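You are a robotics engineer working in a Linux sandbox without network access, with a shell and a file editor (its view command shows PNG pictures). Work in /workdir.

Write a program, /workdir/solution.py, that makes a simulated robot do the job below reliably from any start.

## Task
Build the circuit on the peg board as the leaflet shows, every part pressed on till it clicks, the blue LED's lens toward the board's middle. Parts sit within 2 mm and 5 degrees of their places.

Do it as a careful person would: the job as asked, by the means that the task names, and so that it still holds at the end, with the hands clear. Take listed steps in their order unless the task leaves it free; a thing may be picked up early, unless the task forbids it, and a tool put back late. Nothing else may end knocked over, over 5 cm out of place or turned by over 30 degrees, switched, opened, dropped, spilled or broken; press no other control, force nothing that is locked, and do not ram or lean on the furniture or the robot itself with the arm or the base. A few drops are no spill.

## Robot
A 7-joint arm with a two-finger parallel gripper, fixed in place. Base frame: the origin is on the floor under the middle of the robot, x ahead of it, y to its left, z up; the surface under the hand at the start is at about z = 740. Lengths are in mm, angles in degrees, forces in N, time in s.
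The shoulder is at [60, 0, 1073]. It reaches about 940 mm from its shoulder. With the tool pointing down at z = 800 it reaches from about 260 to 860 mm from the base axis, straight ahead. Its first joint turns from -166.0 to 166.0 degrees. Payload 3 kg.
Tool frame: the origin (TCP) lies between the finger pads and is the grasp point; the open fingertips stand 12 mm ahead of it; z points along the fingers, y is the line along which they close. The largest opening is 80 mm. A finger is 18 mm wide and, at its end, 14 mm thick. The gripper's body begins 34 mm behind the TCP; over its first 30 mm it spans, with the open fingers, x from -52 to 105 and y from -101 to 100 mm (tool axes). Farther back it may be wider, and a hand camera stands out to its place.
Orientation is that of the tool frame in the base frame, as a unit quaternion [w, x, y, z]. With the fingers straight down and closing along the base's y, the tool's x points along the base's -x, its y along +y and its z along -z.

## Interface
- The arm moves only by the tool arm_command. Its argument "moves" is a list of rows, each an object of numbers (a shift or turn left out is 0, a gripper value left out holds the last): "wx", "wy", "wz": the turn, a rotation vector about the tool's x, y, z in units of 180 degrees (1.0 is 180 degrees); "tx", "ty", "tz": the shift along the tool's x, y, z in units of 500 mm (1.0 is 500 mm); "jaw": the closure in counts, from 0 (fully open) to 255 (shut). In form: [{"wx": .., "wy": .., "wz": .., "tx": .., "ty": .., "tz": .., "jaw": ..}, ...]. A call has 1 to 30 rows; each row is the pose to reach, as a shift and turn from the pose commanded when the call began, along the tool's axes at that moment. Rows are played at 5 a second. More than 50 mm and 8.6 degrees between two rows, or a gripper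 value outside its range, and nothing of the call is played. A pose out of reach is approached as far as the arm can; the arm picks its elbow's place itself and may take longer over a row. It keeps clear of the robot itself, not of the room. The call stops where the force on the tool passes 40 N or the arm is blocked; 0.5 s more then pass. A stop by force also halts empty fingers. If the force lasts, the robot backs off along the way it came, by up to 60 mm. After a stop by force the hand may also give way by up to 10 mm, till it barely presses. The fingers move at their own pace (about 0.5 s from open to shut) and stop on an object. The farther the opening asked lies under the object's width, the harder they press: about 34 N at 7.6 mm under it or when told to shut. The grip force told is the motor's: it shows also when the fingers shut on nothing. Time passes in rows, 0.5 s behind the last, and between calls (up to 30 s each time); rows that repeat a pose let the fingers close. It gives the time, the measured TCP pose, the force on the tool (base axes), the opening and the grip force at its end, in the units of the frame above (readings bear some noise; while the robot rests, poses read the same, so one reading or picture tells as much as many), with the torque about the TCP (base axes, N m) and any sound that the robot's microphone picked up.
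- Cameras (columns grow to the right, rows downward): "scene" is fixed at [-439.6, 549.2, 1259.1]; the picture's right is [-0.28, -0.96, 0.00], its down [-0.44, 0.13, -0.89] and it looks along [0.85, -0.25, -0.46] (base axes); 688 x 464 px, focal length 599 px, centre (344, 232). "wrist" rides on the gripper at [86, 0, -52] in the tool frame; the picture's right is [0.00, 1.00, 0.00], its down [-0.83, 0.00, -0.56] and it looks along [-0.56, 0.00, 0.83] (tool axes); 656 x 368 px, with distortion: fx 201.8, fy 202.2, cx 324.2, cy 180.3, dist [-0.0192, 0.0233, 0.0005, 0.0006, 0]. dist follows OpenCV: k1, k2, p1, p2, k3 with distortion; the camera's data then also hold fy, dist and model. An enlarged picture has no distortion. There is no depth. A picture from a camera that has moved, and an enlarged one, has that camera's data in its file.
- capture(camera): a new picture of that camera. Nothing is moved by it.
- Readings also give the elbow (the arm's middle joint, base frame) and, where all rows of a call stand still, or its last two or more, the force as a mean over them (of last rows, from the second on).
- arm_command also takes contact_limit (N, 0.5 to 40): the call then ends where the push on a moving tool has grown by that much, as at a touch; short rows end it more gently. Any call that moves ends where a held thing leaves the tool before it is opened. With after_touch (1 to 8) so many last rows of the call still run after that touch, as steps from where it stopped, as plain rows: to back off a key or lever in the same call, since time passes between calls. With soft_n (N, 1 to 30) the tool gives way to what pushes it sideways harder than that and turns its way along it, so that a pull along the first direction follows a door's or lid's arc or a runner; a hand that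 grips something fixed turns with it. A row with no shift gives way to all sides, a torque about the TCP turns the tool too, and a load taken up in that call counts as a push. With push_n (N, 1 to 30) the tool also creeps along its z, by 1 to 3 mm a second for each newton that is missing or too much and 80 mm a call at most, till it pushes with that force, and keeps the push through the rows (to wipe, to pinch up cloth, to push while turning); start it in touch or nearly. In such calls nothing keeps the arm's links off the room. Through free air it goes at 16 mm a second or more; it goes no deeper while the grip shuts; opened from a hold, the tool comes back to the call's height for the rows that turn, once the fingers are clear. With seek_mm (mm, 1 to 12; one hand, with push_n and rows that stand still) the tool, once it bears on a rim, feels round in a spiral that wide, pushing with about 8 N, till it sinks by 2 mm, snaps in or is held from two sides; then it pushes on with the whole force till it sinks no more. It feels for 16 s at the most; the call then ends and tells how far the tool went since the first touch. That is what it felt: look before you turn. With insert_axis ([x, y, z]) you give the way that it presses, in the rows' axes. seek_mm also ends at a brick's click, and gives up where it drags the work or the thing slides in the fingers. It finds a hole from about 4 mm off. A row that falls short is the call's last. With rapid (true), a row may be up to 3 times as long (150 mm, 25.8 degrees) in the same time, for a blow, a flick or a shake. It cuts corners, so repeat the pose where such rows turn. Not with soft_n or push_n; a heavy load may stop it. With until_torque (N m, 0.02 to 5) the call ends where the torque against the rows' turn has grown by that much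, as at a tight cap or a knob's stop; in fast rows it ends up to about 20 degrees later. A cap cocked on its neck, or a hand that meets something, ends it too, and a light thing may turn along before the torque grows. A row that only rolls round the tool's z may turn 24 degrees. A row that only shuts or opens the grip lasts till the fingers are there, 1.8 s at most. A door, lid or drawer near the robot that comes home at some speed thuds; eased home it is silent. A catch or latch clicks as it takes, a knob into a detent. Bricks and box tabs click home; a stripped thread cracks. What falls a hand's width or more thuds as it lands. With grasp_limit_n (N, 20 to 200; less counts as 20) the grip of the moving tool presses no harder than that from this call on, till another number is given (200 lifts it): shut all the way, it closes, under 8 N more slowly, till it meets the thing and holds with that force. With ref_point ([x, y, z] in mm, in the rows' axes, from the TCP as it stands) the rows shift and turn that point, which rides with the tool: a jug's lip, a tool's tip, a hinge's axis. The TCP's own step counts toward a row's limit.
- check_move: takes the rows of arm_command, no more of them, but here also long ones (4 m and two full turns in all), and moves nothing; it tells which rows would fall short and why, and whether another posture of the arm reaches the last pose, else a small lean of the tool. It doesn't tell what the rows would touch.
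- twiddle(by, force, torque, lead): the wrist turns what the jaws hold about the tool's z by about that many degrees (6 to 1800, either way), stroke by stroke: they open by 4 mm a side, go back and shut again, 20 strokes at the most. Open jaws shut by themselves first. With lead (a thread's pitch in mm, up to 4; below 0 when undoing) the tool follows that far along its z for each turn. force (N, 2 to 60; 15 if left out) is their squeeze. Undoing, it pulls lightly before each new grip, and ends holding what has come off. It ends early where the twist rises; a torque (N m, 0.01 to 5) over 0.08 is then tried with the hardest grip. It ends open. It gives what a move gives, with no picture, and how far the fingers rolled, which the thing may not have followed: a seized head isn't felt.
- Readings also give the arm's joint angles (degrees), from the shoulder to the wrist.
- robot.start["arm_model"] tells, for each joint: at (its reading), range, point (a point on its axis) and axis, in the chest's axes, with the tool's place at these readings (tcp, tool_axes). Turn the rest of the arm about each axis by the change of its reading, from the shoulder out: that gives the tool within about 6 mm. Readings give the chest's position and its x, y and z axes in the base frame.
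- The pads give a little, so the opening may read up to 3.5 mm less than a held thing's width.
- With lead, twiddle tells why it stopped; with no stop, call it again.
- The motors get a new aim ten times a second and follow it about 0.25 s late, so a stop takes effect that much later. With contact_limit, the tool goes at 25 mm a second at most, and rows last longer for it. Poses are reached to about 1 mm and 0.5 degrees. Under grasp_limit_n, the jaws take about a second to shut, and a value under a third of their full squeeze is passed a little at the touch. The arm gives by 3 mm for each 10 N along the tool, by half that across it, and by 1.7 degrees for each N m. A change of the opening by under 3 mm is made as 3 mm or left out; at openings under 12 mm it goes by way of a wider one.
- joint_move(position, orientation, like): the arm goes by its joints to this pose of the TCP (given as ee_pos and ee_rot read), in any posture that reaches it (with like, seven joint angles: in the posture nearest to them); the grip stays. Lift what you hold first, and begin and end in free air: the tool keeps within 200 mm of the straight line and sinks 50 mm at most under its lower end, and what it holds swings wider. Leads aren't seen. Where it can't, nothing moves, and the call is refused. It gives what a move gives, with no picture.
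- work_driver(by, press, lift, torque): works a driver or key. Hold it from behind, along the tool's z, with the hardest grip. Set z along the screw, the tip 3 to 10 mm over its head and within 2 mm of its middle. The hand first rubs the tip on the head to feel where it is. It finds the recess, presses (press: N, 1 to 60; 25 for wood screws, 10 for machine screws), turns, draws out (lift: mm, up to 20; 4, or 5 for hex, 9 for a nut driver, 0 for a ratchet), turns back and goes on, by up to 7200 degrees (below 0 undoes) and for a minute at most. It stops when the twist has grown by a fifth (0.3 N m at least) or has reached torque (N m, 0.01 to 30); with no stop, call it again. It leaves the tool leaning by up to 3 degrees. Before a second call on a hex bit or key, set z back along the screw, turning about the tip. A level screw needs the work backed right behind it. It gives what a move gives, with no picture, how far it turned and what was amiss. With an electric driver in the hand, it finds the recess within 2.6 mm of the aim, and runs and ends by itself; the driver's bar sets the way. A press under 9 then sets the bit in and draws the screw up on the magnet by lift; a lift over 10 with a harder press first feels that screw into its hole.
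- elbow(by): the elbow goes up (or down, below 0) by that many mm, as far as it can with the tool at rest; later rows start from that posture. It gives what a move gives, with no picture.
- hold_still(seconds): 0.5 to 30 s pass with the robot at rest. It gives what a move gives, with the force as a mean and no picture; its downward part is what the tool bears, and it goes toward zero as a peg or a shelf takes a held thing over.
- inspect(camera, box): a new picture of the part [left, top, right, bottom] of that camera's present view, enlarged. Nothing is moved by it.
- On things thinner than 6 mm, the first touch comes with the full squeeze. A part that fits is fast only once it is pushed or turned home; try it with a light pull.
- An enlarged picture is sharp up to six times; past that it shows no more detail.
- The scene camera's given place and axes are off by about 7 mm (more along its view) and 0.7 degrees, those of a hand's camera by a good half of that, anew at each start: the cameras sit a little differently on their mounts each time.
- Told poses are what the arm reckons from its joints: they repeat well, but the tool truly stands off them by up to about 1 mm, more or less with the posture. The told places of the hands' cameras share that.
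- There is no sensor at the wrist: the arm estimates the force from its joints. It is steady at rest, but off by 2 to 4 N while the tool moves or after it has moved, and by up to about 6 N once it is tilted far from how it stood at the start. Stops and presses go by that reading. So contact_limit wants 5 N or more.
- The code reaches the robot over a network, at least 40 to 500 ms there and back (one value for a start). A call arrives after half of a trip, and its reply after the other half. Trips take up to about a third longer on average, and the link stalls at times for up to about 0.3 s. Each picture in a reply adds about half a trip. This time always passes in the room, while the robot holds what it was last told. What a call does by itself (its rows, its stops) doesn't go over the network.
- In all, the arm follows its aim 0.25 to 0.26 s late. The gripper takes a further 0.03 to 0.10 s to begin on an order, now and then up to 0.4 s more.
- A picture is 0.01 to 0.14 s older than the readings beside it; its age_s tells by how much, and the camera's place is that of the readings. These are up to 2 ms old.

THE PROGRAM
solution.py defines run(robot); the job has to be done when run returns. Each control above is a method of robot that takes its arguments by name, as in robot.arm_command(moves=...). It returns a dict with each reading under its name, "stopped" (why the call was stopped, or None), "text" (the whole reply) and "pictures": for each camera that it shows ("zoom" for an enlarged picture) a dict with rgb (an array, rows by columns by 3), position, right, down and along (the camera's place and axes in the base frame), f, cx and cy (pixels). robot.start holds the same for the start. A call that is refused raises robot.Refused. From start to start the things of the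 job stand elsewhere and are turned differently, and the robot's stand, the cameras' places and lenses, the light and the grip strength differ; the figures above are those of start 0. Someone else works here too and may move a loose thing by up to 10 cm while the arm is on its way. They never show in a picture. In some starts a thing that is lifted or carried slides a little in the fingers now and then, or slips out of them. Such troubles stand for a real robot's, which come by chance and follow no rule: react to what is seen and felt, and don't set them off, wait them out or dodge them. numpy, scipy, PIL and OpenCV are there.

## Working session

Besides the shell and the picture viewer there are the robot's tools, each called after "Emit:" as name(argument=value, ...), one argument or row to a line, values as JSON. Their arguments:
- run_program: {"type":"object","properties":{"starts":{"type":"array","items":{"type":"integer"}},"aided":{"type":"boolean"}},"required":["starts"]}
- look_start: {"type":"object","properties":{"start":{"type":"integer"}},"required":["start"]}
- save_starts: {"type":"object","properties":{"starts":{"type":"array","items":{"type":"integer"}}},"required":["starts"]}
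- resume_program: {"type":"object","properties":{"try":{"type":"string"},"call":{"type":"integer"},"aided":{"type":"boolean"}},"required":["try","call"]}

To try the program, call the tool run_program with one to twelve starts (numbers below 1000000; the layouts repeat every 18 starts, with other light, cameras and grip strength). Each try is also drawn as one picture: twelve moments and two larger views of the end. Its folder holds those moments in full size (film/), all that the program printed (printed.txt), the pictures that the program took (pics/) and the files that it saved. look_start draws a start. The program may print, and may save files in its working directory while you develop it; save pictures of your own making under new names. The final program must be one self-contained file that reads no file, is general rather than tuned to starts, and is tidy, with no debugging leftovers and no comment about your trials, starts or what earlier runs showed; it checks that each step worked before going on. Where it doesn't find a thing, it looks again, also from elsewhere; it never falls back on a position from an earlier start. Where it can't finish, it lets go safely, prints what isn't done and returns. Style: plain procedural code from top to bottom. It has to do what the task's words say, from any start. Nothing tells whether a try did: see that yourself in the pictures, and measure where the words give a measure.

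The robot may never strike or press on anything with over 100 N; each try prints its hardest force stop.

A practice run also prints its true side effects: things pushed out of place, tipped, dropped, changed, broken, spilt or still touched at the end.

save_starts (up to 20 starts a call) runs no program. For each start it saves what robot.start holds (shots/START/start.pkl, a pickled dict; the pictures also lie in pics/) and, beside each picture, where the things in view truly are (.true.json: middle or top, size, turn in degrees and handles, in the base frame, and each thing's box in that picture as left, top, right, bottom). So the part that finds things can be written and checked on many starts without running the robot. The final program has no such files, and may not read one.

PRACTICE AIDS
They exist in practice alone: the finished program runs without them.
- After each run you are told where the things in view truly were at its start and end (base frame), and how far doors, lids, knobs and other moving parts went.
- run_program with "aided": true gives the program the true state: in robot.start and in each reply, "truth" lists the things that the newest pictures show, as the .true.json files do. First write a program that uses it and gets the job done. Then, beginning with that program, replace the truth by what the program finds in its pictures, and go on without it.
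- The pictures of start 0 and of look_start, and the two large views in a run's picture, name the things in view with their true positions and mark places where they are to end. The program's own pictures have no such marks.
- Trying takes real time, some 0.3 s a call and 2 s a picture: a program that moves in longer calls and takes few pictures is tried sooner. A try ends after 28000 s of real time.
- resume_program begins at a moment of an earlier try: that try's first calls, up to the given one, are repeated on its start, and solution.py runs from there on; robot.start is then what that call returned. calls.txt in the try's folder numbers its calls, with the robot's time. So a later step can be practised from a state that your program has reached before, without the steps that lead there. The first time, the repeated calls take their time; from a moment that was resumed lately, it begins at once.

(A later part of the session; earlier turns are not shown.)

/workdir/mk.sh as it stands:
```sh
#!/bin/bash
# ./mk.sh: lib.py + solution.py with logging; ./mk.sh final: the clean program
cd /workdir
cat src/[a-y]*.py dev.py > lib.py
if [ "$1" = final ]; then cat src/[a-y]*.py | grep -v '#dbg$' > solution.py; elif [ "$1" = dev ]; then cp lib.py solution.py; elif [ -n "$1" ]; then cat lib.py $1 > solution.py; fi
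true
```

```bash
cd /workdir && cat src/i_find.py src/j_plan.py
```

```text
# ---------------------------------------------------------------- finding the loose parts

ON_EDGE = (38.9, 3.5)
STANCES = ([(kind, kind.size, roll, 0) for kind in (TWO, THREE, SIX) for roll in (0, 45, -45, 100, -100, 180)]
           + [(kind, kind.size, 0, 0) for kind in (RESISTOR, CAPACITOR, FUSE)] + [(CAPACITOR, CAPACITOR.size, 180, 0)]
           + [(kind, ON_EDGE, 100, flip) for kind in (LAMP, MOTOR) for flip in (0, 180)]
           + [(BATTERY, BATTERY.size, 0, flip) for flip in (0, 90, 180, 270)])


def unexplained(views, solids, frame, half, scale):
    """Level slices through what the solids leave unexplained: 1 where all views show a thing, -1 where one shows none."""
    layers = []
    for view in views:
        free = view.known & ~covered(view, solids, 1 + round(2 * view.f / (view.pose[2, 3] - frame[2, 3])))
        layer = SimpleNamespace(**{**vars(view), "image": view.image[..., 3] / 127.5 - 1, "clear": np.float32(free)})
        slices = [top_view(layer, frame @ lift(z), half, scale) for z in (5, 11, 17, 22)]
        layers.append([np.where(valid, image, np.nan) for image, valid in slices])
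    return np.nan_to_num(np.fmin.reduce(layers), nan=-0.1)


def blobs_of(mask, least):
    """The mask's patches of at least so many pixels, the largest first."""
    _, labels, sizes, _ = cv2.connectedComponentsWithStats(cv2.morphologyEx(np.uint8(mask), cv2.MORPH_OPEN, np.ones((2, 2))))
    return [labels == 1 + k for k in np.argsort(-sizes[1:, 4]) if sizes[1 + k, 4] >= least]


def guesses(slices, blob, frame, half, scale):
    """Kinds and rough poses that might account for a blob."""
    bars = {}
    for size in {stance[1] for stance in STANCES}:
        shown, height = (slices[1:].max(0), 12) if size == ON_EDGE else (slices[:2].max(0), 8)
        peaks = [peak(np.where(blob, cv2.filter2D(shown, -1, stencil(rectangle(*size), angle, scale)), -1),
                      frame @ lift(height), half, scale, angle) for angle in range(0, 180, 5)]
        filled, T = max(peaks, key=lambda p: p[0])
        if filled > (-0.3 if size == ON_EDGE else 0.3):
            bars[size] = T
    return [(kind, bars[size] @ turn("z", flip) @ turn("x", roll) @ pose((0, -kind.middle, 2)))
            for kind, size, roll, flip in STANCES if size in bars]


def colour_at(job, views, T, xs, ys, z=0.0):
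    """The middling colour at a grid of points of a part where it glares least; black if a view shows no thing there."""
    x, y = np.meshgrid(xs, ys)
    grid = np.stack([x, y, np.full(x.shape, z)], -1)
    colours = [np.median(sample(view.image, pixels(view, grid, T)), (0, 1)) for view in views]
    return min((colour[:3] * (colour[3] > 100) for colour in colours), key=sum) / job.white


def named_module(job, views, T):
    """Which module lies face up at T, by its label and what stands on it; and its pose."""
    label = colour_at(job, views, T, np.r_[-33:34:2.0], (-8, -7, -6, 6, 7, 8))
    rim = colour_at(job, views, T, np.r_[-30:31:2.0], (-10.3, 10.3)).mean()
    red, green, blue = hue_of(label)
    if red - blue < 0.2:
        middle = colour_at(job, views, T, np.r_[-5:6.0], (-2, 0, 2), 2).mean()
        top = min(colour_at(job, views, T, np.r_[-2:3.0] + x, np.r_[-2:3.0] + y, 24.5).mean() for x, y in circle(6, sides=6))
        return (CAPACITOR if label.mean() > 0.85 * rim else SWITCH if middle < 0.55 * label.mean()
                else MOTOR if top > 0.65 * rim else RESISTOR), T
    if green - blue > 1.7 * (red - green):
        return LAMP, T
    lenses = [hue_of(colour_at(job, views, T, np.r_[-1:2.0] + x, (-1, 0, 1), 3))[2] for x in (16, -16)]
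    return (LED, T @ turn("z", 180 * np.argmax(lenses))) if max(lenses) > 1.1 else (FUSE, T)


def best_guess(job, views, candidates):
    """The candidate whose edges the views bear out best, if they show it well and whole."""
    best, most = None, 0
    for kind, T in candidates:
        T = fit(views, kind.contour, T, (7, 4, 2), (0.1, 0.1, 0.3, 0.2, 0.5, 0.1))[0]
        if kind.size == RESISTOR.size and tilt_of(T) < 50:
            kind, T = named_module(job, views, fit(views, kind, T, (2, 1))[0])
        T = fit(views, kind, T, (2, 1, 0.6))[0]
        found = [sightings(view, kind, T, 0.6) for view in views]
        agreed, sought = sum(len(f[0]) for f in found), sum(f[3] for f in found)
        if agreed > 0.62 * sought and 2 * agreed - sought > most and apply(T, kind.corners)[:, 2].min() > job.table - 2.5:
            best, most = SimpleNamespace(kind=kind, pose=T), 2 * agreed - sought
    whole = best and all(sample(view.clear, pixels(view, best.kind.corners, best.pose)[None], cv2.BORDER_CONSTANT).min() > 0.99
                         for view in views)
    return best if whole else None


def scan(job, target, half):
    """Looks closely at a patch of the table and adds the parts there that are not yet known."""
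    views = look_from_two_sides(job, target, half)
    frame, half, scale = pose((*target[:2], job.table)), np.full(2, norm(half)), 0.5
    dismissed = False
    while len(views) > 1:
        slices = unexplained(views, solids_of(job.loose), frame, half, scale)
        blobs = blobs_of(np.where(dismissed, 0, slices[:3].max(0)) > 0, 150 * scale ** 2)
        if not blobs:
            break
        blob = cv2.dilate(np.uint8(blobs[0]), square(3)) > 0
        part = best_guess(job, views, guesses(slices, blob, frame, half, scale))
        if part and all(norm(part.pose[:3, 3] - other.pose[:3, 3]) > 5 for other in job.loose):
            job.loose.append(part)
        else:
            dismissed = dismissed | blob


def survey(job, views):
    """Scans whatever the wide views show on the table beyond the known parts; the rest is kept as clutter."""
    scale, tried = 0.5, []
    for view in views:
        mark_things(job, view)
    table = cv2.erode(np.uint8(plan_mask(job, [job.grounds[0].solid], scale)), square(16 * scale)) > 0
    table &= ~plan_mask(job, [job.leaflet], scale, 6)
    while True:
        shown = unexplained(views, solids_of(job.loose), job.plan, SPAN, scale)[:3].max(0) > 0
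        shown = cv2.morphologyEx(np.uint8(shown & table), cv2.MORPH_CLOSE, square(10 * scale))
        patches = [on_plan(job, blob, scale) for blob in blobs_of(shown, 120 * scale ** 2)]
        patches = [p for p in patches if radius(job, p.mean(0)) < 950]
        tries = [sum(norm(p.mean(0) - spot) < 25 for spot in tried) for p in patches]
        if min(tries, default=2) > 1:
            job.clutter = [solid(prism(p[:, :2], job.table, job.table + 20)) for p in patches]
            return
        here = tool_pose(job)[:3, 3]
        order = sorted(zip(tries, patches), key=lambda pair: (pair[0], norm(pair[1].mean(0) - here)))
        frame = turn("z", azimuth(job, order[0][1].mean(0)))
        group = apply(inv(frame), order[0][1])
        tried.append(order[0][1].mean(0))
        for count, patch in order[1:]:
            larger = np.vstack([group, apply(inv(frame), patch)])
            if count == 0 and (np.ptp(larger, axis=0)[:2] < (125, 200)).all():
                group = larger
                tried.append(patch.mean(0))
        target = apply(frame, (group.min(0) + group.max(0)) / 2) + (0, 0, 10)
        scan(job, target, np.maximum(np.ptp(group, axis=0)[:2] / 2 + 18, 55 + 25 * order[0][0]))


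# ---------------------------------------------------------------- planning grips


def obstacles(job, but=None):
    others = [part for part in job.loose if part is not but]
    return scenery(job) + job.clutter + solids_of(others) + solids_of(job.done, job.board)


def has_room(job, T, opening, solids, least=0.8):
    """Whether the hand can come straight down to T among the solids."""
    return (all(clearance(fingers(P, opening) + placed(P, BODY), solids, least) >= least for P in (T, lift(9) @ T))
            and clearance(placed(T, BODY), solids, 3) >= 3 and reachable(job, T) and reachable(job, lift(50) @ T))


def opening_for(job, part, hold, T, solids):
    """The widest handy opening with which the hand has room to take the part at T, or None."""
    own = solids_of([part])
    for spare in (9, 4.5):
        opening = min(80, hold.width + spare)
        if has_room(job, T, opening, solids) and clearance(fingers(T, opening) + placed(T, BODY), own, 1) > 0.7:
            closed = fingers(T, hold.width + 2.5)
            return opening if clearance(closed, own, 1) > -0.2 else None
    return None


def squared(held, hold):
    """A part's pose in the tool's frame once the pads have centred and squared it."""
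    across, centre = held[:3, :3] @ hold.axis, apply(held, hold.centre)
    spin = np.degrees(np.cross(across, (0, np.sign(across[1]), 0)))
    return step(np.r_[centre * (1, 0, 1), spin]) @ pose(-centre) @ held


def twisting(job, *poses):
    return np.abs(np.diff([lean_and_twist(job, T)[1] for T in poses])).sum()


def plan_direct(job, place):
    """A grip across a loose part that takes it straight to the place, or None."""
    options = []
    for part in [part for part in job.loose if part.kind is place.kind and tilt_of(part.pose) < 20]:
        roll = np.degrees(np.arcsin(part.pose[2, 1]))
        flips = (0,) if part.kind in (BATTERY, LED) else (0, 180)
        for hold, side, flip, depth in product(part.kind.holds[:3], (0, 180), flips, (8.9, 9.6)):
            level = part.pose @ pose(hold.centre) @ turn("x", -roll * (abs(roll) < 5))
            T = level @ turn("z", side) @ DOWN @ lift(-depth)
            seat = place.pose @ turn("z", flip)
            there = job.board @ seat @ inv(squared(inv(T) @ part.pose, hold))
            cost = 2 * hold.cost + 2 * depth + twisting(job, aim_of(job), T, there) / 150 + job.doubt * job.dice.random()
            options.append(SimpleNamespace(part=part, hold=hold, tool=T, seat=seat, there=there, cost=cost))
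    for grip in sorted(options, key=lambda grip: grip.cost):
        solids = obstacles(job, grip.part)
        grip.opening = opening_for(job, grip.part, grip.hold, grip.tool, solids)
        if grip.opening and has_room(job, grip.there, grip.hold.width + 5, solids):
            return grip
    return None


def uprighted(kind, held, T, opening):
    """The best way to stand a held part on level ground: its cost, and the tool's pose over the origin."""
    part = T @ held
    tilt, axis = tilt_of(part), unit(np.cross(part[:3, 2], (0, 0, 1)))
    angles = np.linspace(0, tilt, 2 + int(tilt / 3))
    turns = Rotation.from_rotvec(np.outer(angles, axis), degrees=True).as_matrix() @ T[:3, :3]
    ups = turns[:, 2].T
    tips = np.vstack([s.corners for s in fingers(np.eye(4), opening)])
    foot = (apply(held, kind.corners) @ ups).min(0) - 0.5
    low = np.min([foot, (tips @ ups).min(0) - 1, (np.vstack([s.corners for s in BODY]) @ ups).min(0) - 3.5], 0)
    left, drop, top_heavy = tilt - angles, foot - low, kind in (LAMP, MOTOR)
    cost = np.where(left > 25, 15 + 0.1 * (tilt + angles if top_heavy else left), (0.3 if top_heavy else 0.05) * left)
    cost += 0.7 * drop + 100 * (drop > (2 if top_heavy else 7)) + 2 * (1 + ups[2])
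    best = np.argmin(cost)
    middle = turns[best] @ apply(held, (0, kind.middle, 0))
    return cost[best], pose((-middle[0], -middle[1], -low[best]), turns[best])


def plan_transfer(job, parts):
    """The best grip of any sort for taking one of these parts to a free spot, or None."""
    options = []
    for part in parts:
        for hold in part.kind.holds:
            across = part.pose[:3, :3] @ hold.axis
            rise = np.degrees(np.arcsin(across[2]))
            askews = [askew for askew in {0, round(rise / 2), round(rise)} if abs(askew) < 26 > abs(rise - askew)]
            for askew, side, lean, aside, depth in product(askews, (1, -1), (-34, -27, -20, -10, 0, 10, 20, 30, 38, 44, 50),
                                                           (0, 3, -3, 5.5, -5.5), (5, 8.9, 10, 11)):
                cost = (hold.cost + abs(askew) / 8 + abs(rise - askew) / 12 + abs(lean) / 15 + abs(aside) / 5
                        + 1.5 * max(0, depth - 8.5) + job.doubt * job.dice.random())
                shape = (heading(side * across) - 90, side * (rise - askew), lean, aside,
                         depth - hold.width / 2 * np.sin(np.radians(abs(askew))))
                options.append((cost, part, hold, shape))
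    best, solids = None, {id(part): obstacles(job, part) for part in parts}
    for cost, part, hold, (twist, roll, lean, aside, depth) in sorted(options, key=lambda option: option[0]):
        if best and cost > best.cost:
            break
        T = (pose(apply(part.pose, hold.centre)) @ turn("z", twist) @ turn("x", roll) @ DOWN @ turn("y", lean)
             @ pose((-aside, 0, -depth)))
        if apply(T, prism(rectangle(8.2, hold.width / 2 + 16), 12))[:, 2].min() < job.table + 0.8:
            continue
        cost += uprighted(part.kind, squared(inv(T) @ part.pose, hold), T, hold.width + 8)[0]
        if cost < (best.cost if best else 100):
            opening = opening_for(job, part, hold, T, solids[id(part)])
            if opening:
                best = SimpleNamespace(part=part, hold=hold, tool=T, opening=opening, cost=cost)
    return best


def plan_landing(job, kind, held, opening, scale=0.25):
    """The tool's pose for setting the held part down on a near, free and level spot, or None."""
    here, solids = aim_of(job), obstacles(job)
    upright = uprighted(kind, held, here, opening)[1]
    taken = plan_mask(job, solids[len(job.grounds):], scale) | plan_mask(job, [job.leaflet], scale, 80)
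    spots, rooms = [], []
    for k, ground in enumerate(job.grounds):
        if kind.size[1] < 7 or norm(ground.colour - job.white) > 0.14:
            free = plan_mask(job, [ground.solid], scale) & ~taken
            free &= ~plan_mask(job, [mat.solid for mat in job.grounds[k + 1:]], scale)
            room = cv2.distanceTransform(np.uint8(free), cv2.DIST_L2, 5) / scale
            wide = (room > 30) & (np.indices(room.shape) % 4 == 0).all(0)
            for spot, space in zip(on_plan(job, wide, scale), room[wide]):
                if 380 < radius(job, spot) < 720:
                    spots.append((norm(spot - here[:3, 3]) - 6 * min(space, 75), pose((*spot[:2], ground.top)), room))
    for least, (_, spot, room) in product((28, 16), sorted(spots, key=lambda s: s[0])[:150]):
        poses = [spot @ turn("z", angle) @ upright for angle in range(0, 360, 30)]
        for T in sorted(poses, key=lambda T: twisting(job, here, T)):
            at = (apply(inv(job.plan) @ T @ held, kind.corners)[:, :2] + SPAN) * scale
            if sample(room, at[None]).min() > least and has_room(job, T, opening, solids, 0.5):
                return T
    return None
```

```bash
cd /workdir && cat src/k_act.py src/y_job.py dev.py; ./mk.sh dev; python -c "import ast;ast.parse(open('solution.py').read())"; ls runs
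```

```text
# ---------------------------------------------------------------- handling the parts

LYING = (0.1, 0.1, 30, 30, 30, 0.1)  # the stiffness of a thing that can only slide on the table


def holding(job, hold):
    return hold.width - 4.5 < job.reading["opening"] < hold.width + 3


def rise(job, opening=None):
    T = aim_of(job)
    return move(job, lift(max(0, job.table + OVER - T[2, 3])) @ T, opening, stride=25)


def let_go(job, hold):
    set_jaws(job, min(80, hold.width + 6))
    rise(job)


def pick(job, grip):
    """Takes the part as planned if it still lies there, and lifts it. Gives its pose in the tool's frame, or None."""
    part = grip.part
    job.loose = [other for other in job.loose if other is not part]
    if not travel(job, lift(28) @ grip.tool, grip.opening):
        note("travel failed", job.reading["stopped"])  #dbg
        return None
    view = look(job, apply(part.pose, 1.25 * part.kind.corners))
    mark_things(job, view)
    T, share = fit([view], part.kind, part.pose, (4, 2, 1, 0.6), LYING, np.eye(4))
    note("hover", part.kind.name, round(share, 2), unstep(inv(part.pose) @ T), pic=(view, part.kind, T))  #dbg
    if share < 0.5 or norm(T[:3, 3] - part.pose[:3, 3]) > 4:
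        return None
    tool = T @ inv(part.pose) @ grip.tool
    if not (settle(job, lift(14) @ tool) and move(job, tool, stride=7, contact_limit=10) and settle(job, tool)):
        note("descent failed", job.reading["stopped"], unstep(inv(tool) @ tool_pose(job)))  #dbg
        return None
    held = squared(inv(tool_pose(job)) @ T, grip.hold)
    set_jaws(job, 0)
    note("gripped", job.reading["opening"], job.reading["gripper_force"], held[:3, 3])  #dbg
    if holding(job, grip.hold) and move(job, lift(12) @ tool, stride=6) and rise(job) and holding(job, grip.hold):
        return held
    note("lift failed", job.reading["stopped"], job.reading["opening"])  #dbg
    let_go(job, grip.hold)
    return None


def set_down(job, grip, held):
    """Sets the held part down on a free spot, as upright as it can be, and looks how it lies. False if it got lost."""
    kind = grip.part.kind
    T = plan_landing(job, kind, held, min(80, grip.hold.width + 6))
    if T is None:
        T = grip.tool
    note("landing", (T @ held)[:3, 3], "tilt", round(tilt_of(T @ held)), "lean", round(180 - tilt_of(T)))  #dbg
    arrived = travel(job, lift(12) @ T) and holding(job, grip.hold)
    if arrived:
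        move(job, T, stride=3, contact_limit=8)
    note("set down", arrived, job.reading["stopped"], job.reading["opening"], job.reading["ft_force"])  #dbg
    spot = apply(tool_pose(job) @ held, (0, kind.middle, 0))
    let_go(job, grip.hold)
    scan(job, np.r_[spot[:2], job.table + 10], np.full(2, max(kind.size) + 25))
    return arrived


def built_board(job):
    """The board with the parts that are on it, as a model to fit."""
    edges = [BOARD.edges]
    for place in job.done:
        printed, R = place.kind.print.edges[::2].copy(), place.pose[:3, :3]
        printed["at"] = apply(place.pose, printed["at"])
        printed["along"], printed["out"] = printed["along"] @ R.T, printed["out"] @ R.T
        edges.append(printed)
    return SimpleNamespace(edges=np.concatenate(edges), solids=BOARD.solids + solids_of(job.done))


def sight_board(job, view, hiding, reaches=(4, 2, 1, 0.6)):
    """The board's pose as this view shows it past the hiding solids, and the share of it that agrees."""
    rest = SimpleNamespace(**{**vars(view), "clear": view.clear * ~covered(view, hiding, round(view.f / 50))})
    return fit([rest], built_board(job), job.board, reaches, (0.1, 0.1, 3, 10, 10, 0.1))


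def press_on(job, grip, held):
    """Carries the held part over its place and presses it on. False if it is still loose."""
    kind = grip.part.kind
    T = job.board @ grip.seat @ inv(held)
    if not travel(job, lift(job.table + OVER - T[2, 3]) @ T) or not holding(job, grip.hold):
        note("carry failed", job.reading["stopped"], job.reading["opening"])  #dbg
        return False
    view = look(job, [T[:3, 3]], 1)
    board, share = sight_board(job, view, placed(view.tool @ held, kind.solids))
    note("board", round(share, 2), unstep(inv(job.board) @ board), pic=(view, built_board(job), board))  #dbg
    if share < 0.5:
        return False
    if not move(job, lift(9) @ board @ grip.seat @ inv(held), stride=20):
        return False
    view = look(job, apply(tool_pose(job) @ held, 1.3 * kind.corners))
    tight, share = fit([view], kind.print, view.tool @ held, (2, 1, 0.6), (0.1, 0.1, 30, 30, 10, 0.1), view.tool)
    slack, other = fit([view], kind.print, view.tool @ held, (4, 2, 1, 0.6), (0.1, 0.1, 1, 30, 1, 0.1), view.tool)
    note("in hand", round(share, 2), unstep(inv(view.tool @ held) @ tight), round(other, 2), unstep(inv(view.tool @ held) @ slack), pic=(view, kind.print, tight))  #dbg
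    held = inv(view.tool) @ tight
    seat = board @ grip.seat
    for offset in (0, 1.2, -1.2):
        T = seat @ pose((offset, 0, 0)) @ inv(held)
        settle(job, lift(3.5) @ T)
        T = lift(-3.5) @ aim_of(job)
        play(job, [lift(-depth) @ T for depth in (-2, -0.5, 1.5, 3.5, 5.5, 7, 8.3, 8.3, 8.3)], pressing=True)
        snapped = "snap" in job.heard
        note("press", offset, job.heard, job.reading["stopped"], job.reading["ft_force"], unstep(inv(seat) @ tool_pose(job) @ held))  #dbg
        play(job, [lift(-3) @ T, T, T], pressing=True)
        if snapped:
            let_go(job, grip.hold)
            view = look(job, apply(seat, prism(circle(75), 0)))  #dbg
            b2, sh2 = sight_board(job, view, placed(seat, kind.solids))  #dbg
            t2, sh3 = fit([view], kind.print, b2 @ grip.seat, (2, 1, 0.6), (100, 100, 0.1, 100, 1, 100))  #dbg
            note("after", round(sh2, 2), unstep(inv(board) @ b2), round(sh3, 2), unstep(inv(b2 @ grip.seat) @ t2))  #dbg
            return True
    rise(job)
    return False


# ---------------------------------------------------------------- the job


def new_job(robot):
    start = robot.start
    model = {key: np.array(value) for key, value in start["arm_model"].items()}
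    chest = np.array(start["chest position"])
    return SimpleNamespace(robot=robot, reading=start, aim=told_pose(start), shift=np.zeros(3), heard="",
                           correction=np.eye(4), arm_model=model, chest=chest, shoulder=chest + (60, 0, 0),
                           reached={}, loose=[], clutter=[], done=[], doubt=0, dice=np.random.default_rng(0))


def prepare(job):
    """Finds the board, calibrates the hand camera on it, and takes stock of the table."""
    views = find_board(job)
    if not views or not calibrate(job, views):
        return False
    job.plan = pose((*job.board[:2, 3], job.table)) @ turn("z", azimuth(job, job.board[:3, 3]) - 90)
    views = look_over_table(job)
    job.leaflet = find_leaflet(job, views)
    job.grounds = find_grounds(job, views)
    survey(job, views)
    note("stock", len(job.loose), len(job.clutter), "; ".join(f"{p.kind.name[:5]} {p.pose[0,3]:.0f},{p.pose[1,3]:.0f} t{tilt_of(p.pose):.0f}" for p in job.loose))  #dbg
    return True


def advance(job, places):
    """One step toward filling these places. False if it went wrong."""
    for place in places:
        grip = plan_direct(job, place)
        if grip:
            note("== direct", place.name, grip.part.pose[:3, 3], grip.hold.centre, grip.opening)  #dbg
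            held = pick(job, grip)
            if held is None:
                return False
            if press_on(job, grip, held):
                job.done.append(place)
                return True
            if holding(job, grip.hold):
                set_down(job, grip, held)
            return False
    for place in places:
        grip = plan_transfer(job, [part for part in job.loose if part.kind is place.kind])
        if grip:
            note("== transfer", place.name, grip.part.pose[:3, 3], "tilt", round(tilt_of(grip.part.pose)), grip.hold.axis, grip.hold.centre, grip.opening, "cost", round(grip.cost, 1), "lean", round(180 - tilt_of(grip.tool)))  #dbg
            held = pick(job, grip)
            return held is not None and set_down(job, grip, held)
    note("== no plan", [place.name for place in places])  #dbg
    return False


def run(robot):
    job = new_job(robot)
    places = places_of_circuit()
    if prepare(job):
        for _ in range(70):
            todo = [place for place in places if all(place is not other for other in job.done)]
            if not todo or job.doubt > 4:
                break
            if advance(job, [place for place in todo if place.level == todo[0].level]):
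                job.doubt = 0
            else:
                job.doubt += 1
                rise(job)
                survey(job, look_over_table(job))
    move(job, lift(150) @ aim_of(job), 80)
    missing = [place.name for place in places if all(place is not other for other in job.done)]
    print("Not done: " + ", ".join(missing) if missing else "The circuit is built.")


import pickle as _pickle, time as _time
np.set_printoptions(precision=2, suppress=True, linewidth=200)
def pack(v):
    d = dict(vars(v)); d['image'] = cv2.imencode('.png', v.image[..., :3].astype(np.uint8))[1]; d['clear'] = np.packbits(v.clear > .5)
    return {k: d[k] for k in ('told', 'pose', 'f', 'image', 'centre', 'clear', 'tool', 'opening') if k in d}
def unpack(d):
    v = SimpleNamespace(**d); rgb = cv2.imdecode(v.image, 1); h, w = rgb.shape[:2]
    v.image = np.dstack([rgb, np.zeros((h, w))]).astype(np.float32); v.clear = np.unpackbits(v.clear)[:h*w].reshape(h, w).astype(np.float32); return v
def dump(name, obj): _pickle.dump(obj, open(name + '.pkl', 'wb'))
def bgr(v): return v.image[..., 2::-1].clip(0, 255).astype(np.uint8).copy()
def overlay(v, model, T, im=None, col=(0, 255, 0), up=1):
    im = cv2.resize(bgr(v), None, fx=up, fy=up, interpolation=cv2.INTER_CUBIC) if im is None else im
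    e = model.edges; eye = (inv(T) @ v.pose)[:3, 3]
    f = np.einsum("nij,nj->ni", e["faces"], eye - e["at"]); e = e[f.prod(1) < 0]
    e = e[~crossings(model.solids, e['at'], eye)[0]]
    for p in pixels(v, e['at'], T):
        if np.abs(p).max() < 3000: cv2.circle(im, tuple(int(round(16*((x+.5)*up-.5))) for x in p), 12, col, -1, cv2.LINE_AA, 4)
    return im
_LOG = dict(n=0, t0=_time.time())
def note(*a, pic=None):
    txt = ' '.join(str(np.round(x, 2)) if isinstance(x, (np.ndarray, list)) and np.asarray(x).dtype.kind == 'f' else str(x) for x in a)
    if pic is not None:
        _LOG['n'] += 1; txt += f" [{_LOG['n']}]"
        cv2.imwrite(f"o{_LOG['n']:03d}.jpg", overlay(*pic))
    with open('log.txt', 'a') as f: f.write(f"{_time.time() - _LOG['t0']:.0f} {txt}\n")
_look = look
def look(job, points, zoom=6.0):
    v = _look(job, points, zoom); _LOG['k'] = _LOG.get('k', 0) + 1
    st = {k: getattr(job, k) for k in ('board', 'correction', 'table', 'plan', 'leaflet', 'grounds', 'white', 'clutter') if hasattr(job, k)}
    st['loose'] = [(p.kind.name, p.pose) for p in job.loose]; st['done'] = [p.name for p in job.done]
    dump(f"v{_LOG['k']:03d}", dict(view=pack(v), state=st, n=_LOG['n'], time=job.reading['time']))
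    return v
002_start1
003_start0
004_start0
005_start0
006_start0
007_start0
008_start0
009_start0
009_start1
009_start2
009_start3
009_start4
009_start5
010_start10
010_start11
010_start12
010_start13
010_start14
010_start15
010_start16
010_start17
010_start6
010_start7
010_start8
010_start9
011_start12
011_start13
011_start15
011_start17
011_start6
011_start9
```

Emit:
run_program(
  starts=[0,5],
)

```text
start 0: the program ran to its end; ended at 1118 s after 628 calls; force stops 7, the hardest at 40 N; side effects: none; picture: runs/012_start0/film.png
truly, at the start (base frame, mm): peg board middle [408.0, 313.0, 750.0], turned 54.0 degrees; battery block middle [268.0, 640.0, 757.0], turned -47.0 degrees; six-stud link middle [249.0, 557.0, 751.0], turned -47.0 degrees; six-stud link middle [217.0, 529.0, 751.0], turned -49.0 degrees; three-stud link middle [356.0, 514.0, 751.0], turned -131.0 degrees; three-stud link middle [195.0, 484.0, 751.0], turned 152.0 degrees; three-stud link middle [117.0, 513.0, 751.0], turned -50.0 degrees; two-stud link middle [147.0, 409.0, 751.0], turned -154.0 degrees; two-stud link middle [85.0, 495.0, 751.0], turned 140.0 degrees; two-stud link middle [120.0, 443.0, 751.0], turned 32.0 degrees; two-stud link middle [304.0, 575.0, 751.0], turned -1.0 degrees; slide switch module middle [675.0, 68.0, 751.0], turned -44.0 degrees; fuse module middle [617.0, -61.0, 748.0], turned -13.0 degrees; resistor module middle [565.0, 103.0, 751.0], turned -68.0 degrees; resistor module middle [637.0, 31.0, 751.0], turned -41.0 degrees; resistor module middle [604.0, 198.0, 749.0], turned -46.0 degrees
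truly, at the end (base frame, mm): peg board middle [407.0, 313.0, 750.0], turned 54.0 degrees; battery block middle [739.0, -54.0, 751.0], turned 144.0 degrees; six-stud link middle [373.0, 408.0, 762.0], turned 54.0 degrees; six-stud link middle [508.0, 309.0, 762.0], turned 54.0 degrees; three-stud link middle [356.0, 514.0, 751.0], turned -131.0 degrees; three-stud link middle [449.0, 370.0, 762.0], turned 143.0 degrees; three-stud link middle [416.0, 325.0, 762.0], turned -36.0 degrees; two-stud link middle [309.0, 299.0, 762.0], turned 144.0 degrees; two-stud link middle [422.0, 216.0, 762.0], turned 143.0 degrees; two-stud link middle [120.0, 443.0, 751.0], turned 32.0 degrees; two-stud link middle [304.0, 575.0, 751.0], turned -1.0 degrees; slide switch module middle [675.0, 68.0, 751.0], turned -44.0 degrees; fuse module middle [617.0, -61.0, 748.0], turned -13.0 degrees; resistor module middle [570.0, 106.0, 751.0], turned -63.0 degrees; resistor module middle [637.0, 31.0, 751.0], turned -41.0 degrees; resistor module middle [604.0, 198.0, 749.0], turned -46.0 degrees
Not done: battery T2-R2, three-stud link R9-T9, two-stud link Q2-R2, two-stud link T2-U2, switch P2-P4, fuse V2-V4, resistor P5-R5, resistor P7-R7, resistor T9-V9, LED V5-T5, lamp T7-V7, motor P9-R9, capacitor R5-R7, capacitor T7-T9

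start 5: the program ran to its end; ended at 529 s after 373 calls; force stops 5, the hardest at 40 N; side effects: none; picture: runs/012_start5/film.png
truly, at the start (base frame, mm): peg board middle [438.0, 295.0, 750.0], turned 39.0 degrees; battery block middle [264.0, 685.0, 757.0], turned 59.0 degrees; six-stud link middle [230.0, 572.0, 751.0], turned -50.0 degrees; six-stud link middle [196.0, 546.0, 751.0], turned -52.0 degrees; three-stud link middle [131.0, 561.0, 751.0], turned -54.0 degrees; three-stud link middle [307.0, 424.0, 745.0], turned -30.0 degrees; three-stud link middle [96.0, 535.0, 751.0], turned -53.0 degrees; two-stud link middle [193.0, 473.0, 751.0], turned -141.0 degrees; two-stud link middle [83.0, 485.0, 751.0], turned -172.0 degrees; two-stud link middle [352.0, 529.0, 751.0], turned 44.0 degrees; two-stud link middle [286.0, 563.0, 751.0], turned -82.0 degrees; slide switch module middle [646.0, 94.0, 751.0], turned -33.0 degrees; fuse module middle [628.0, -22.0, 751.0], turned -38.0 degrees; resistor module middle [507.0, 37.0, 749.0], turned 98.0 degrees; resistor module middle [659.0, 21.0, 751.0], turned -32.0 degrees; resistor module middle [632.0, 170.0, 751.0], turned -32.0 degrees
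truly, at the end (base frame, mm): peg board middle [438.0, 295.0, 750.0], turned 39.0 degrees; battery block middle [354.0, 253.0, 767.0], turned 138.0 degrees; six-stud link middle [230.0, 572.0, 751.0], turned -50.0 degrees; six-stud link middle [196.0, 546.0, 751.0], turned -52.0 degrees; three-stud link middle [131.0, 561.0, 751.0], turned -54.0 degrees; three-stud link middle [307.0, 424.0, 745.0], turned -30.0 degrees; three-stud link middle [96.0, 535.0, 751.0], turned -53.0 degrees; two-stud link middle [241.0, 365.0, 745.0], turned 129.0 degrees; two-stud link middle [83.0, 485.0, 751.0], turned -172.0 degrees; two-stud link middle [352.0, 529.0, 751.0], turned 44.0 degrees; two-stud link middle [286.0, 563.0, 751.0], turned -82.0 degrees; slide switch module middle [646.0, 94.0, 751.0], turned -33.0 degrees; fuse module middle [628.0, -22.0, 751.0], turned -38.0 degrees; resistor module middle [507.0, 37.0, 749.0], turned 98.0 degrees; resistor module middle [659.0, 21.0, 751.0], turned -32.0 degrees; resistor module middle [632.0, 170.0, 751.0], turned -32.0 degrees
Not done: battery T2-R2, two-stud link P2-Q2, two-stud link U2-V2, six-stud link P4-P9, six-stud link V4-V9, three-stud link R5-T5, three-stud link R7-T7, three-stud link R9-T9, two-stud link Q2-R2, two-stud link T2-U2, switch P2-P4, fuse V2-V4, resistor P5-R5, resistor P7-R7, resistor T9-V9, LED V5-T5, lamp T7-V7, motor P9-R9, capacitor R5-R7, capacitor T7-T9
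```

```bash
cd /workdir && ls runs/012_start0 | head -20; cut -c1-220 runs/012_start0/log.txt | head -150
```

```text
calls.txt
film
film.png
log.txt
o001.jpg
o002.jpg
o003.jpg
o004.jpg
o005.jpg
o006.jpg
o007.jpg
o008.jpg
o009.jpg
o010.jpg
o011.jpg
o012.jpg
o013.jpg
o014.jpg
o015.jpg
o016.jpg
162 stock 20 1 resis 565,103 t0; capac 570,-8 t5; LED 500,84 t0; switc 675,68 t0; fuse 618,-61 t1; resis 638,31 t0; capac 681,130 t0; lamp 652,244 t105; resis 605,198 t4; motor 777,168 t107; six-s 250,558 t0; three 356,5
162 == direct battery T2-R2 [253.29 626.13 753.29] [ 0.  20.7 -2.1] 71.4
167 hover battery 0.74 [-0.3   0.17 -0.01 -0.    0.01  0.12] [1]
178 gripped 62.2 33.8 [-0.11 20.7   6.77]
184 lift failed stopped in row 4: the held thing left the tool; the commanded pose is now the measured one 12.3
224 == direct two-stud link P2-Q2 [147.37 409.52 754.11] [ 0.   0.  -2.1] 22.0
228 hover two-stud link 0.99 [ 0.02 -0.    0.01  0.   -0.   -0.08] [2]
239 gripped 12.0 34.4 [-0.13  0.    6.66]
253 board 0.94 [-0.31 -0.01  0.06 -0.07  0.03  0.03] [3]
258 in hand 0.89 [ 1.56 -0.04  0.01 -0.   -0.09  0.23] 0.95 [-1.21  0.07  1.92 -0.    0.05 -0.05] [4]
267 press 0 snap None [ 1.1 -5.5 21.1] [ 1.28  0.43 -1.6   0.36 -0.15  0.28]
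278 after 0.97 [ 0.1   0.27 -0.17  0.06 -0.01 -0.09] 1.0 [-0.   -0.   -0.19  0.   -0.1  -0.  ]
278 == direct two-stud link U2-V2 [ 86.34 495.47 754.48] [ 0.   0.  -2.1] 22.0
283 hover two-stud link 0.99 [ 0.73  0.17  0.01  0.   -0.01  0.02] [5]
295 gripped 12.0 34.3 [-0.09 -0.    6.59]
309 board 0.98 [ 0.1   0.23  0.   -0.04  0.01 -0.08] [6]
313 in hand 0.98 [-0.09  0.1   0.   -0.   -0.01 -0.19] 0.98 [ 0.73  0.07  0.6  -0.   -0.47 -0.16] [7]
327 press 0 snap None [-7.9  0.6 25.7] [ 0.98 -0.33 -0.05 -0.31 -0.06 -0.28]
336 after 0.99 [ 0.15  0.01 -0.07  0.01 -0.05  0.01] 1.0 [ 0.   -0.   -0.36  0.    0.19 -0.  ]
336 == direct six-stud link P4-P9 [250.05 557.65 754.18] [ 0.   0.  -2.1] 22.0
340 hover six-stud link 0.89 [ 0.22  0.33 -0.01  0.   -0.02  0.01] [8]
348 gripped 12.0 34.1 [-0.14 -0.    7.22]
362 board 0.95 [-0.1   0.59 -0.07 -0.02 -0.02 -0.02] [9]
368 in hand 0.95 [-0.44  0.08  0.02 -0.    0.06 -0.07] 0.95 [-0.14  0.07  0.36 -0.   -0.14 -0.09] [10]
385 press 0 snap None [-2.1 -6.1 22.6] [ 0.14  0.2  -0.43  0.04  0.27  0.14]
393 after 0.92 [-0.   -0.01 -0.1   0.02  0.05 -0.02] 0.99 [ 0.    0.   -0.42  0.    0.02  0.  ]
393 == direct battery T2-R2 [238.93 612.76 753.29] [ 0.  20.7 -2.1] 71.4
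398 hover battery 0.76 [-0.33 -0.18 -0.01 -0.01  0.01  0.01] [11]
410 gripped 61.9 33.7 [ 0.22 20.7   6.69]
428 board 0.94 [-0.15  0.3  -0.1  -0.09  0.   -0.02] [12]
433 in hand 0.87 [ 0.16  0.08 -0.    0.    0.02  0.55] 0.87 [ 0.05  0.12 -0.01  0.    0.24  0.54] [13]
448 press 0  None [-2.7 -2.1 28.2] [-0.5  -0.39  0.04 -0.05 -0.24 -0.08]
464 press 1.2  None [-2.6 -2.1 27.7] [ 0.4  -0.17  0.14 -0.05 -0.24 -0.23]
477 press -1.2  None [-5.9 -1.4 26.6] [-0.66 -0.28  0.14 -0.05 -0.24  0.03]
482 landing [752.51 -38.78 748.08] tilt 0 lean 0
485 set down False stopped in row 8: the held thing left the tool; the commanded pose is now the measured one 0.0 [-1.3  2.3 -0.7]
542 == direct six-stud link V4-V9 [217.18 529.27 754.32] [ 0.   0.  -2.1] 22.0
548 hover six-stud link 0.84 [ 0.62 -0.3  -0.03  0.   -0.02  0.04] [14]
556 gripped 12.0 34.4 [-0.14 -0.    6.72]
565 board 0.96 [ 0.56  0.37  0.01 -0.04 -0.01 -0.02] [15]
569 in hand 0.84 [ 0.57  0.03 -0.03  0.   -0.21 -0.17] 0.97 [-0.1   0.06 -0.85  0.   -0.02 -0.17] [16]
582 press 0  None [-10.3  -4.   22.2] [ 0.1   0.19  1.14 -0.08 -0.23  0.14]
593 press 1.2 snap None [-7.8 -4.7 22.6] [ 0.68 -0.24  0.44  0.07 -0.18 -0.02]
601 after 0.98 [-0.03 -0.09  0.01  0.04  0.02  0.  ] 0.98 [-0.   -0.   -0.26  0.   -0.08 -0.  ]
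601 == direct three-stud link R5-T5 [118.24 513.38 754.45] [ 0.   0.  -2.1] 22.0
605 hover three-stud link 0.98 [-0.47 -0.   -0.01  0.    0.01 -0.06] [17]
616 gripped 12.0 33.7 [0.21 0.   6.73]
627 board 0.96 [ 0.5   0.41  0.01  0.02  0.03 -0.01] [18]
631 in hand 0.95 [-0.39 -0.1  -0.   -0.    0.03 -0.06] 0.95 [-0.94 -0.09  0.4  -0.    0.32 -0.1 ] [19]
639 press 0 snap None [-5.7 -5.7 22.4] [-0.47 -0.09 -0.19 -0.19  0.1   0.02]
648 after 0.97 [-0.03  0.19 -0.28 -0.06  0.02  0.04] 1.0 [-0.    0.   -0.26  0.   -0.1  -0.  ]
648 == direct three-stud link R7-T7 [195.1  484.43 754.49] [ 0.   0.  -2.1] 22.0
652 hover three-stud link 1.0 [-0.49 -0.08 -0.02  0.    0.02  0.03] [20]
658 gripped 12.0 33.9 [0.16 0.   6.74]
668 board 0.94 [ 0.2   0.71 -0.02  0.01  0.05 -0.01] [21]
673 in hand 0.94 [-0.66 -0.11 -0.02  0.    0.19  0.01] 0.96 [-0.63 -0.11 -0.05  0.    0.45  0.02] [22]
687 press 0 snap None [-0.9 -6.9 21.6] [-0.95 -0.2   0.35 -0.2   0.11 -0.16]
696 after 0.97 [-0.04 -0.04 -0.23  0.01 -0.03  0.07] 1.0 [ 0.    0.   -0.15  0.    0.11 -0.  ]
696 == transfer battery T2-R2 [592.8  126.39 755.84] tilt 10 [1. 0. 0.] [ 0. 29.  7.] 67.8 cost 3.0 lean 4
701 hover battery 0.91 [ 0.07 -0.42  0.06  0.02 -0.    0.  ] [23]
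713 gripped 58.8 34.0 [-26.99  -0.    20.49]
718 landing [753.27 -39.38 748.08] tilt 0 lean 10
725 set down True None 58.8 [-1.5  1.1  2.2]
734 == direct battery T2-R2 [754.08 -39.65 747.24] [ 0.  20.7 -2.1] 71.4
738 hover battery 0.64 [-1.07  0.21  0.   -0.    0.   -0.01] [24]
751 gripped 62.2 33.9 [ 0.   20.7   5.97]
764 board 0.94 [ 0.16  0.28 -0.25 -0.03 -0.02  0.06] [25]
769 in hand 0.89 [ 1.06  0.2  -0.01  0.    0.01  0.06] 0.87 [ 0.86  0.18 -0.27  0.    0.11  0.13] [26]
783 press 0  None [-3.1  1.5 31.8] [-0.31  0.05  0.73  0.41 -0.21 -0.28]
799 press 1.2  None [-1.2 -2.3 31.3] [ 0.48 -0.36  0.54  0.37 -0.1  -0.28]
813 press -1.2  stopped in row 4: the force on the tool passed its limit at 40 N (the readings are from after the stop); the commanded pose is now the measured one [-1.3  1.6 -0.9] [-0.56 -0.51  1.27  0.01 -0.1   0.08]
819 landing [752.34 -38.65 748.08] tilt 0 lean 0
827 set down True None 61.9 [0.4 1.7 0.9]
874 == direct battery T2-R2 [751.07 -39.56 747.42] [ 0.  20.7 -2.1] 71.4
878 hover battery 0.74 [-1.08 -0.2   0.    0.   -0.01  0.27] [27]
888 gripped 61.9 34.2 [-0.23 20.7   6.63]
898 board 0.93 [-0.02  0.11 -0.13 -0.03 -0.01  0.05] [28]
902 in hand 0.87 [ 0.93  0.19  0.01  0.    0.03 -0.07] 0.93 [ 1.02  0.21  0.21  0.    0.26 -0.1 ] [29]
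906 press 0  stopped in row 4: the force on the tool passed its limit at 40 N (the readings are from after the stop); the commanded pose is now the measured one [-1.1  2.  -0.3] [-0.34 -0.46  0.44  0.12 -0.01  0.06]
915 press 1.2  None [-2.2 -3.  27. ] [ 0.72 -0.49  0.03  0.15 -0.12 -0.19]
927 press -1.2  None [-5.2  0.9 29.8] [-0.62 -0.54 -0.02  0.3  -0.19  0.06]
930 landing [752.31 -38.63 748.08] tilt 0 lean 0
936 set down True None 61.9 [-0.8  2.1  1.1]
974 == direct battery T2-R2 [750.72 -39.1  747.18] [ 0.  20.7 -2.1] 71.4
979 hover battery 0.71 [ 1.04 -0.47  0.01  0.01  0.01  0.06] [30]
989 gripped 62.2 33.8 [  0.07 -20.7    6.59]
999 board 0.92 [ 0.4   0.24 -0.43  0.   -0.01  0.03] [31]
1003 in hand 0.83 [-0.02 -0.3   0.    0.    0.02 -0.07] 0.83 [-0.29 -0.24  0.21  0.    0.22 -0.06] [32]
1015 press 0  None [-6.6  1.4 23.2] [ 0.4  -0.12 -0.39  0.41  0.02  0.08]
1029 press 1.2  None [-1.6 -4.6 22.3] [ 1.29 -0.7  -0.36  0.33  0.23  0.08]
1041 press -1.2  None [-6.2  0.1 22.9] [ 0.19 -0.32 -0.13  0.26  0.09  0.19]
1047 landing [752.31 -38.63 748.08] tilt 0 lean 0
1054 set down True None 62.2 [-0.7  0.5  0.5]
1114 == direct battery T2-R2 [754.61 -38.85 747.05] [ 0.  20.7 -2.1] 71.4
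1118 hover battery 0.7 [-1.28 -0.27  0.02  0.01 -0.01  0.32] [33]
1129 gripped 62.2 33.7 [ 0.1  20.7   6.37]
1142 board 0.94 [ 0.04 -0.11 -0.11 -0.01 -0.02  0.12] [34]
1147 in hand 0.72 [0.81 0.23 0.01 0.   0.   0.37] 0.87 [1.46 0.21 1.04 0.   0.04 0.05] [35]
1155 press 0  None [-4.7 -0.7 25.7] [-0.38 -0.48 -0.67  0.92 -0.14 -0.18]
1173 press 1.2  None [-5.5  1.9 29.6] [ 1.25 -0.79 -0.49  0.41  0.3  -0.18]
1189 press -1.2  None [-4.5  0.6 30. ] [-0.86 -0.02 -0.82  1.06 -0.21  0.07]
1198 landing [752.42 -38.71 748.08] tilt 0 lean 0
1209 set down True None 62.2 [-0.7  1.4  0.4]
1266 == direct battery T2-R2 [750.32 -37.4  747.21] [ 0.  20.7 -2.1] 71.4
1270 hover battery 0.71 [-1.26 -0.01  0.02 -0.    0.01 -0.13] [36]
1284 gripped 61.9 34.3 [-0.2  20.7   7.19]
1295 board 0.94 [-0.14  0.32 -0.28 -0.01 -0.01  0.02] [37]
1299 in hand 0.7 [1.34 0.07 0.   0.   0.03 0.14] 0.83 [1.36 0.16 0.32 0.   0.59 0.04] [38]
1316 press 0  None [-3.8 -0.4 26.7] [-0.1  -0.47 -0.02 -0.14 -0.3  -0.06]
1337 press 1.2  None [-3.7 -3.9 26.2] [ 0.36 -0.83  0.05 -0.07 -0.15 -0.17]
1353 press -1.2  None [-5.2  0.2 24.7] [-0.93 -1.05 -0.11 -0.18 -0.19  0.3 ]
1361 landing [752.38 -38.68 748.08] tilt 0 lean 0
1370 set down True None 61.9 [-0.8  2.2  0.5]
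```

```bash
cd /workdir && cut -c1-220 runs/012_start5/log.txt | head -70
```

```text
162 stock 20 2 capac 558,132 t1; resis 506,37 t6; lamp 662,213 t0; switc 645,94 t1; resis 631,170 t0; capac 719,107 t0; motor 727,188 t91; LED 812,140 t6; resis 658,21 t0; fuse 627,-22 t0; two-s 352,529 t1; two-s 286,563
162 == direct battery T2-R2 [281.33 674.35 752.93] [ 0.  20.7 -2.1] 71.4
168 hover battery 0.88 [ 0.17 -0.27  0.01  0.02  0.01 -0.4 ] [1]
176 gripped 62.3 38.1 [  0.01 -20.7    6.73]
187 board 0.96 [-0.22  0.26 -0.27  0.06 -0.03 -0.02] [2]
191 in hand 0.91 [ 0.65 -0.    0.    0.    0.02  0.21] 0.89 [0.37 0.03 0.18 0.   0.19 0.27] [3]
199 press 0  stopped in row 4: the force on the tool passed its limit at 40 N (the readings are from after the stop); the commanded pose is now the measured one [ 1.9  0.5 -3.2] [ 0.86 -0.07  0.5   0.09  0.29  0.19]
206 press 1.2  stopped in row 4: the force on the tool passed its limit at 40 N (the readings are from after the stop); the commanded pose is now the measured one [ 0.7 -0.6 -1.6] [ 0.84 -0.57  0.5   0.09  0.29  0.19]
212 press -1.2  stopped in row 4: the force on the tool passed its limit at 40 N (the readings are from after the stop); the commanded pose is now the measured one [-0.8  1.2 -1.7] [ 0.17 -0.29  0.6   0.09  0.29  0.19]
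216 landing [253.56 348.81 747.55] tilt 0 lean 0
225 set down True None 62.2 [ 0.1 -0.9  0.7]
275 == direct battery T2-R2 [252.97 347.44 747.21] [ 0.  20.7 -2.1] 71.4
282 hover battery 0.7 [ 0.34  0.1  -0.   -0.   -0.01 -0.15] [4]
295 gripped 62.0 37.9 [ -0.07 -20.7    7.25]
307 board 0.96 [-0.33 -0.05 -0.21  0.04 -0.03 -0.02] [5]
311 in hand 0.87 [ 0.37  0.14  0.01  0.   -0.03 -0.18] 0.89 [ 0.08  0.21  0.38  0.   -0.19 -0.05] [6]
318 press 0  None [-3.5 -0.8 22.2] [ 0.31 -0.28 -0.24  0.19  0.06  0.17]
332 press 1.2  None [-3.3 -4.7 24.8] [ 1.1  -0.41 -0.64  0.19  0.06  0.17]
347 press -1.2  None [-6.6 -0.4 25.4] [-0.06 -0.31 -0.47  0.29  0.11  0.32]
352 landing [253.67 348.9  747.55] tilt 0 lean 0
363 set down True None 62.0 [-0.4  1.2  0. ]
417 == direct battery T2-R2 [252.68 348.87 747.13] [ 0.  20.7 -2.1] 71.4
422 hover battery 0.68 [ 0.92 -0.17  0.01  0.   -0.01 -0.19] [7]
434 gripped 62.3 38.1 [ -0.11 -20.7    6.27]
445 board 0.96 [-0.35 -0.22 -0.14  0.06 -0.02  0.08] [8]
449 in hand 0.91 [ 0.05  0.16 -0.    0.   -0.01 -0.21] 0.91 [ 0.2   0.14 -0.13  0.   -0.08 -0.27] [9]
456 press 0  stopped in row 4: the force on the tool passed its limit at 40 N (the readings are from after the stop); the commanded pose is now the measured one [ 1.1  0.1 -0.4] [ 0.08  0.05  1.39 -0.02 -0.03  0.29]
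467 press 1.2  None [-3.6 -2.6 32. ] [ 0.94 -0.38  0.53  0.44  0.07  0.19]
476 press -1.2  None [-7.1 -1.1 29.7] [-0.29 -0.13  0.39  0.54 -0.14  0.14]
481 landing [227.43 380.92 747.55] tilt 0 lean 0
486 set down True None 62.3 [ 0.   1.  -0.5]
545 == direct battery T2-R2 [227.1  381.84 746.54] [ 0.  20.7 -2.1] 71.4
550 hover battery 0.66 [-1.94  0.11  0.03 -0.   -0.01 -0.26] [10]
561 gripped 62.0 37.8 [-0.28 20.7   7.16]
568 carry failed stopped in row 13: the held thing left the tool; the commanded pose is now the measured one 0.0
604 == direct two-stud link P2-Q2 [192.69 472.   753.88] [ 0.   0.  -2.1] 22.0
612 hover two-stud link 0.89 [ 0.03  0.71  0.02  0.   -0.   -0.02] [11]
621 gripped 11.9 37.8 [-0.28  0.    6.53]
633 board 0.87 [ 0.38 -0.44  0.56 -0.04 -0.01  0.08] [12]
636 in hand 0.93 [ 1.35  0.11  0.01 -0.   -0.11  0.5 ] 0.98 [-1.86  0.03  1.84 -0.    0.38  0.44] [13]
645 press 0  None [-2.9 -2.3 32.5] [-0.53  0.49  0.86  0.13 -0.31 -0.12]
658 press 1.2  None [-2.1  1.8 28. ] [ 0.36  0.55  0.95  0.39 -0.06 -0.02]
670 press -1.2  None [-3.  -1.7 27.7] [-2.15  0.36  0.75  0.35  0.3  -0.02]
674 landing [240.57 364.93 747.55] tilt 0 lean 0
678 set down True stopped in row 5: the force on the tool changed by as much as was asked; the commanded pose now lies on the row's line, as far along as the tool got 12.2 [ 0.2  1.  -0.4]
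```

```bash
cd /workdir && cat sheet.py; python - <<'E'
import cv2, numpy as np
fs=['runs/012_start0/o001.jpg','runs/012_start0/o013.jpg','runs/012_start0/o012.jpg','runs/012_start0/o004.jpg']
ims=[cv2.imread(f) for f in fs]; print([i.shape for i in ims])
cv2.imwrite('view/a.jpg',np.vstack([np.hstack(ims[:2]),np.hstack(ims[2:])]))
E
```

```text
import sys, cv2, numpy as np, os
def sheet(files, out, cols=2, size=None, label=True):
    ims=[cv2.imread(f) if isinstance(f,str) else f for f in files]
    if size: ims=[cv2.resize(i,(size,int(i.shape[0]*size/i.shape[1])),interpolation=cv2.INTER_AREA) for i in ims]
    h=max(i.shape[0] for i in ims); w=max(i.shape[1] for i in ims)
    rows=(len(ims)+cols-1)//cols
    o=np.zeros((rows*h,cols*w,3),np.uint8)
    for k,i in enumerate(ims):
        if i.ndim==2: i=cv2.cvtColor(i,cv2.COLOR_GRAY2BGR)
        o[k//cols*h:k//cols*h+i.shape[0],k%cols*w:k%cols*w+i.shape[1]]=i
        if label and isinstance(files[k],str): cv2.putText(o,os.path.basename(files[k])[:-4],(k%cols*w+4,k//cols*h+14),0,0.45,(0,255,255),1)
    cv2.imwrite(out,o)
if __name__=='__main__':
    sheet(sys.argv[4:],sys.argv[1],int(sys.argv[2]),int(sys.argv[3]) or None)
[(373, 656, 3), (373, 656, 3), (373, 656, 3), (373, 656, 3)]
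```

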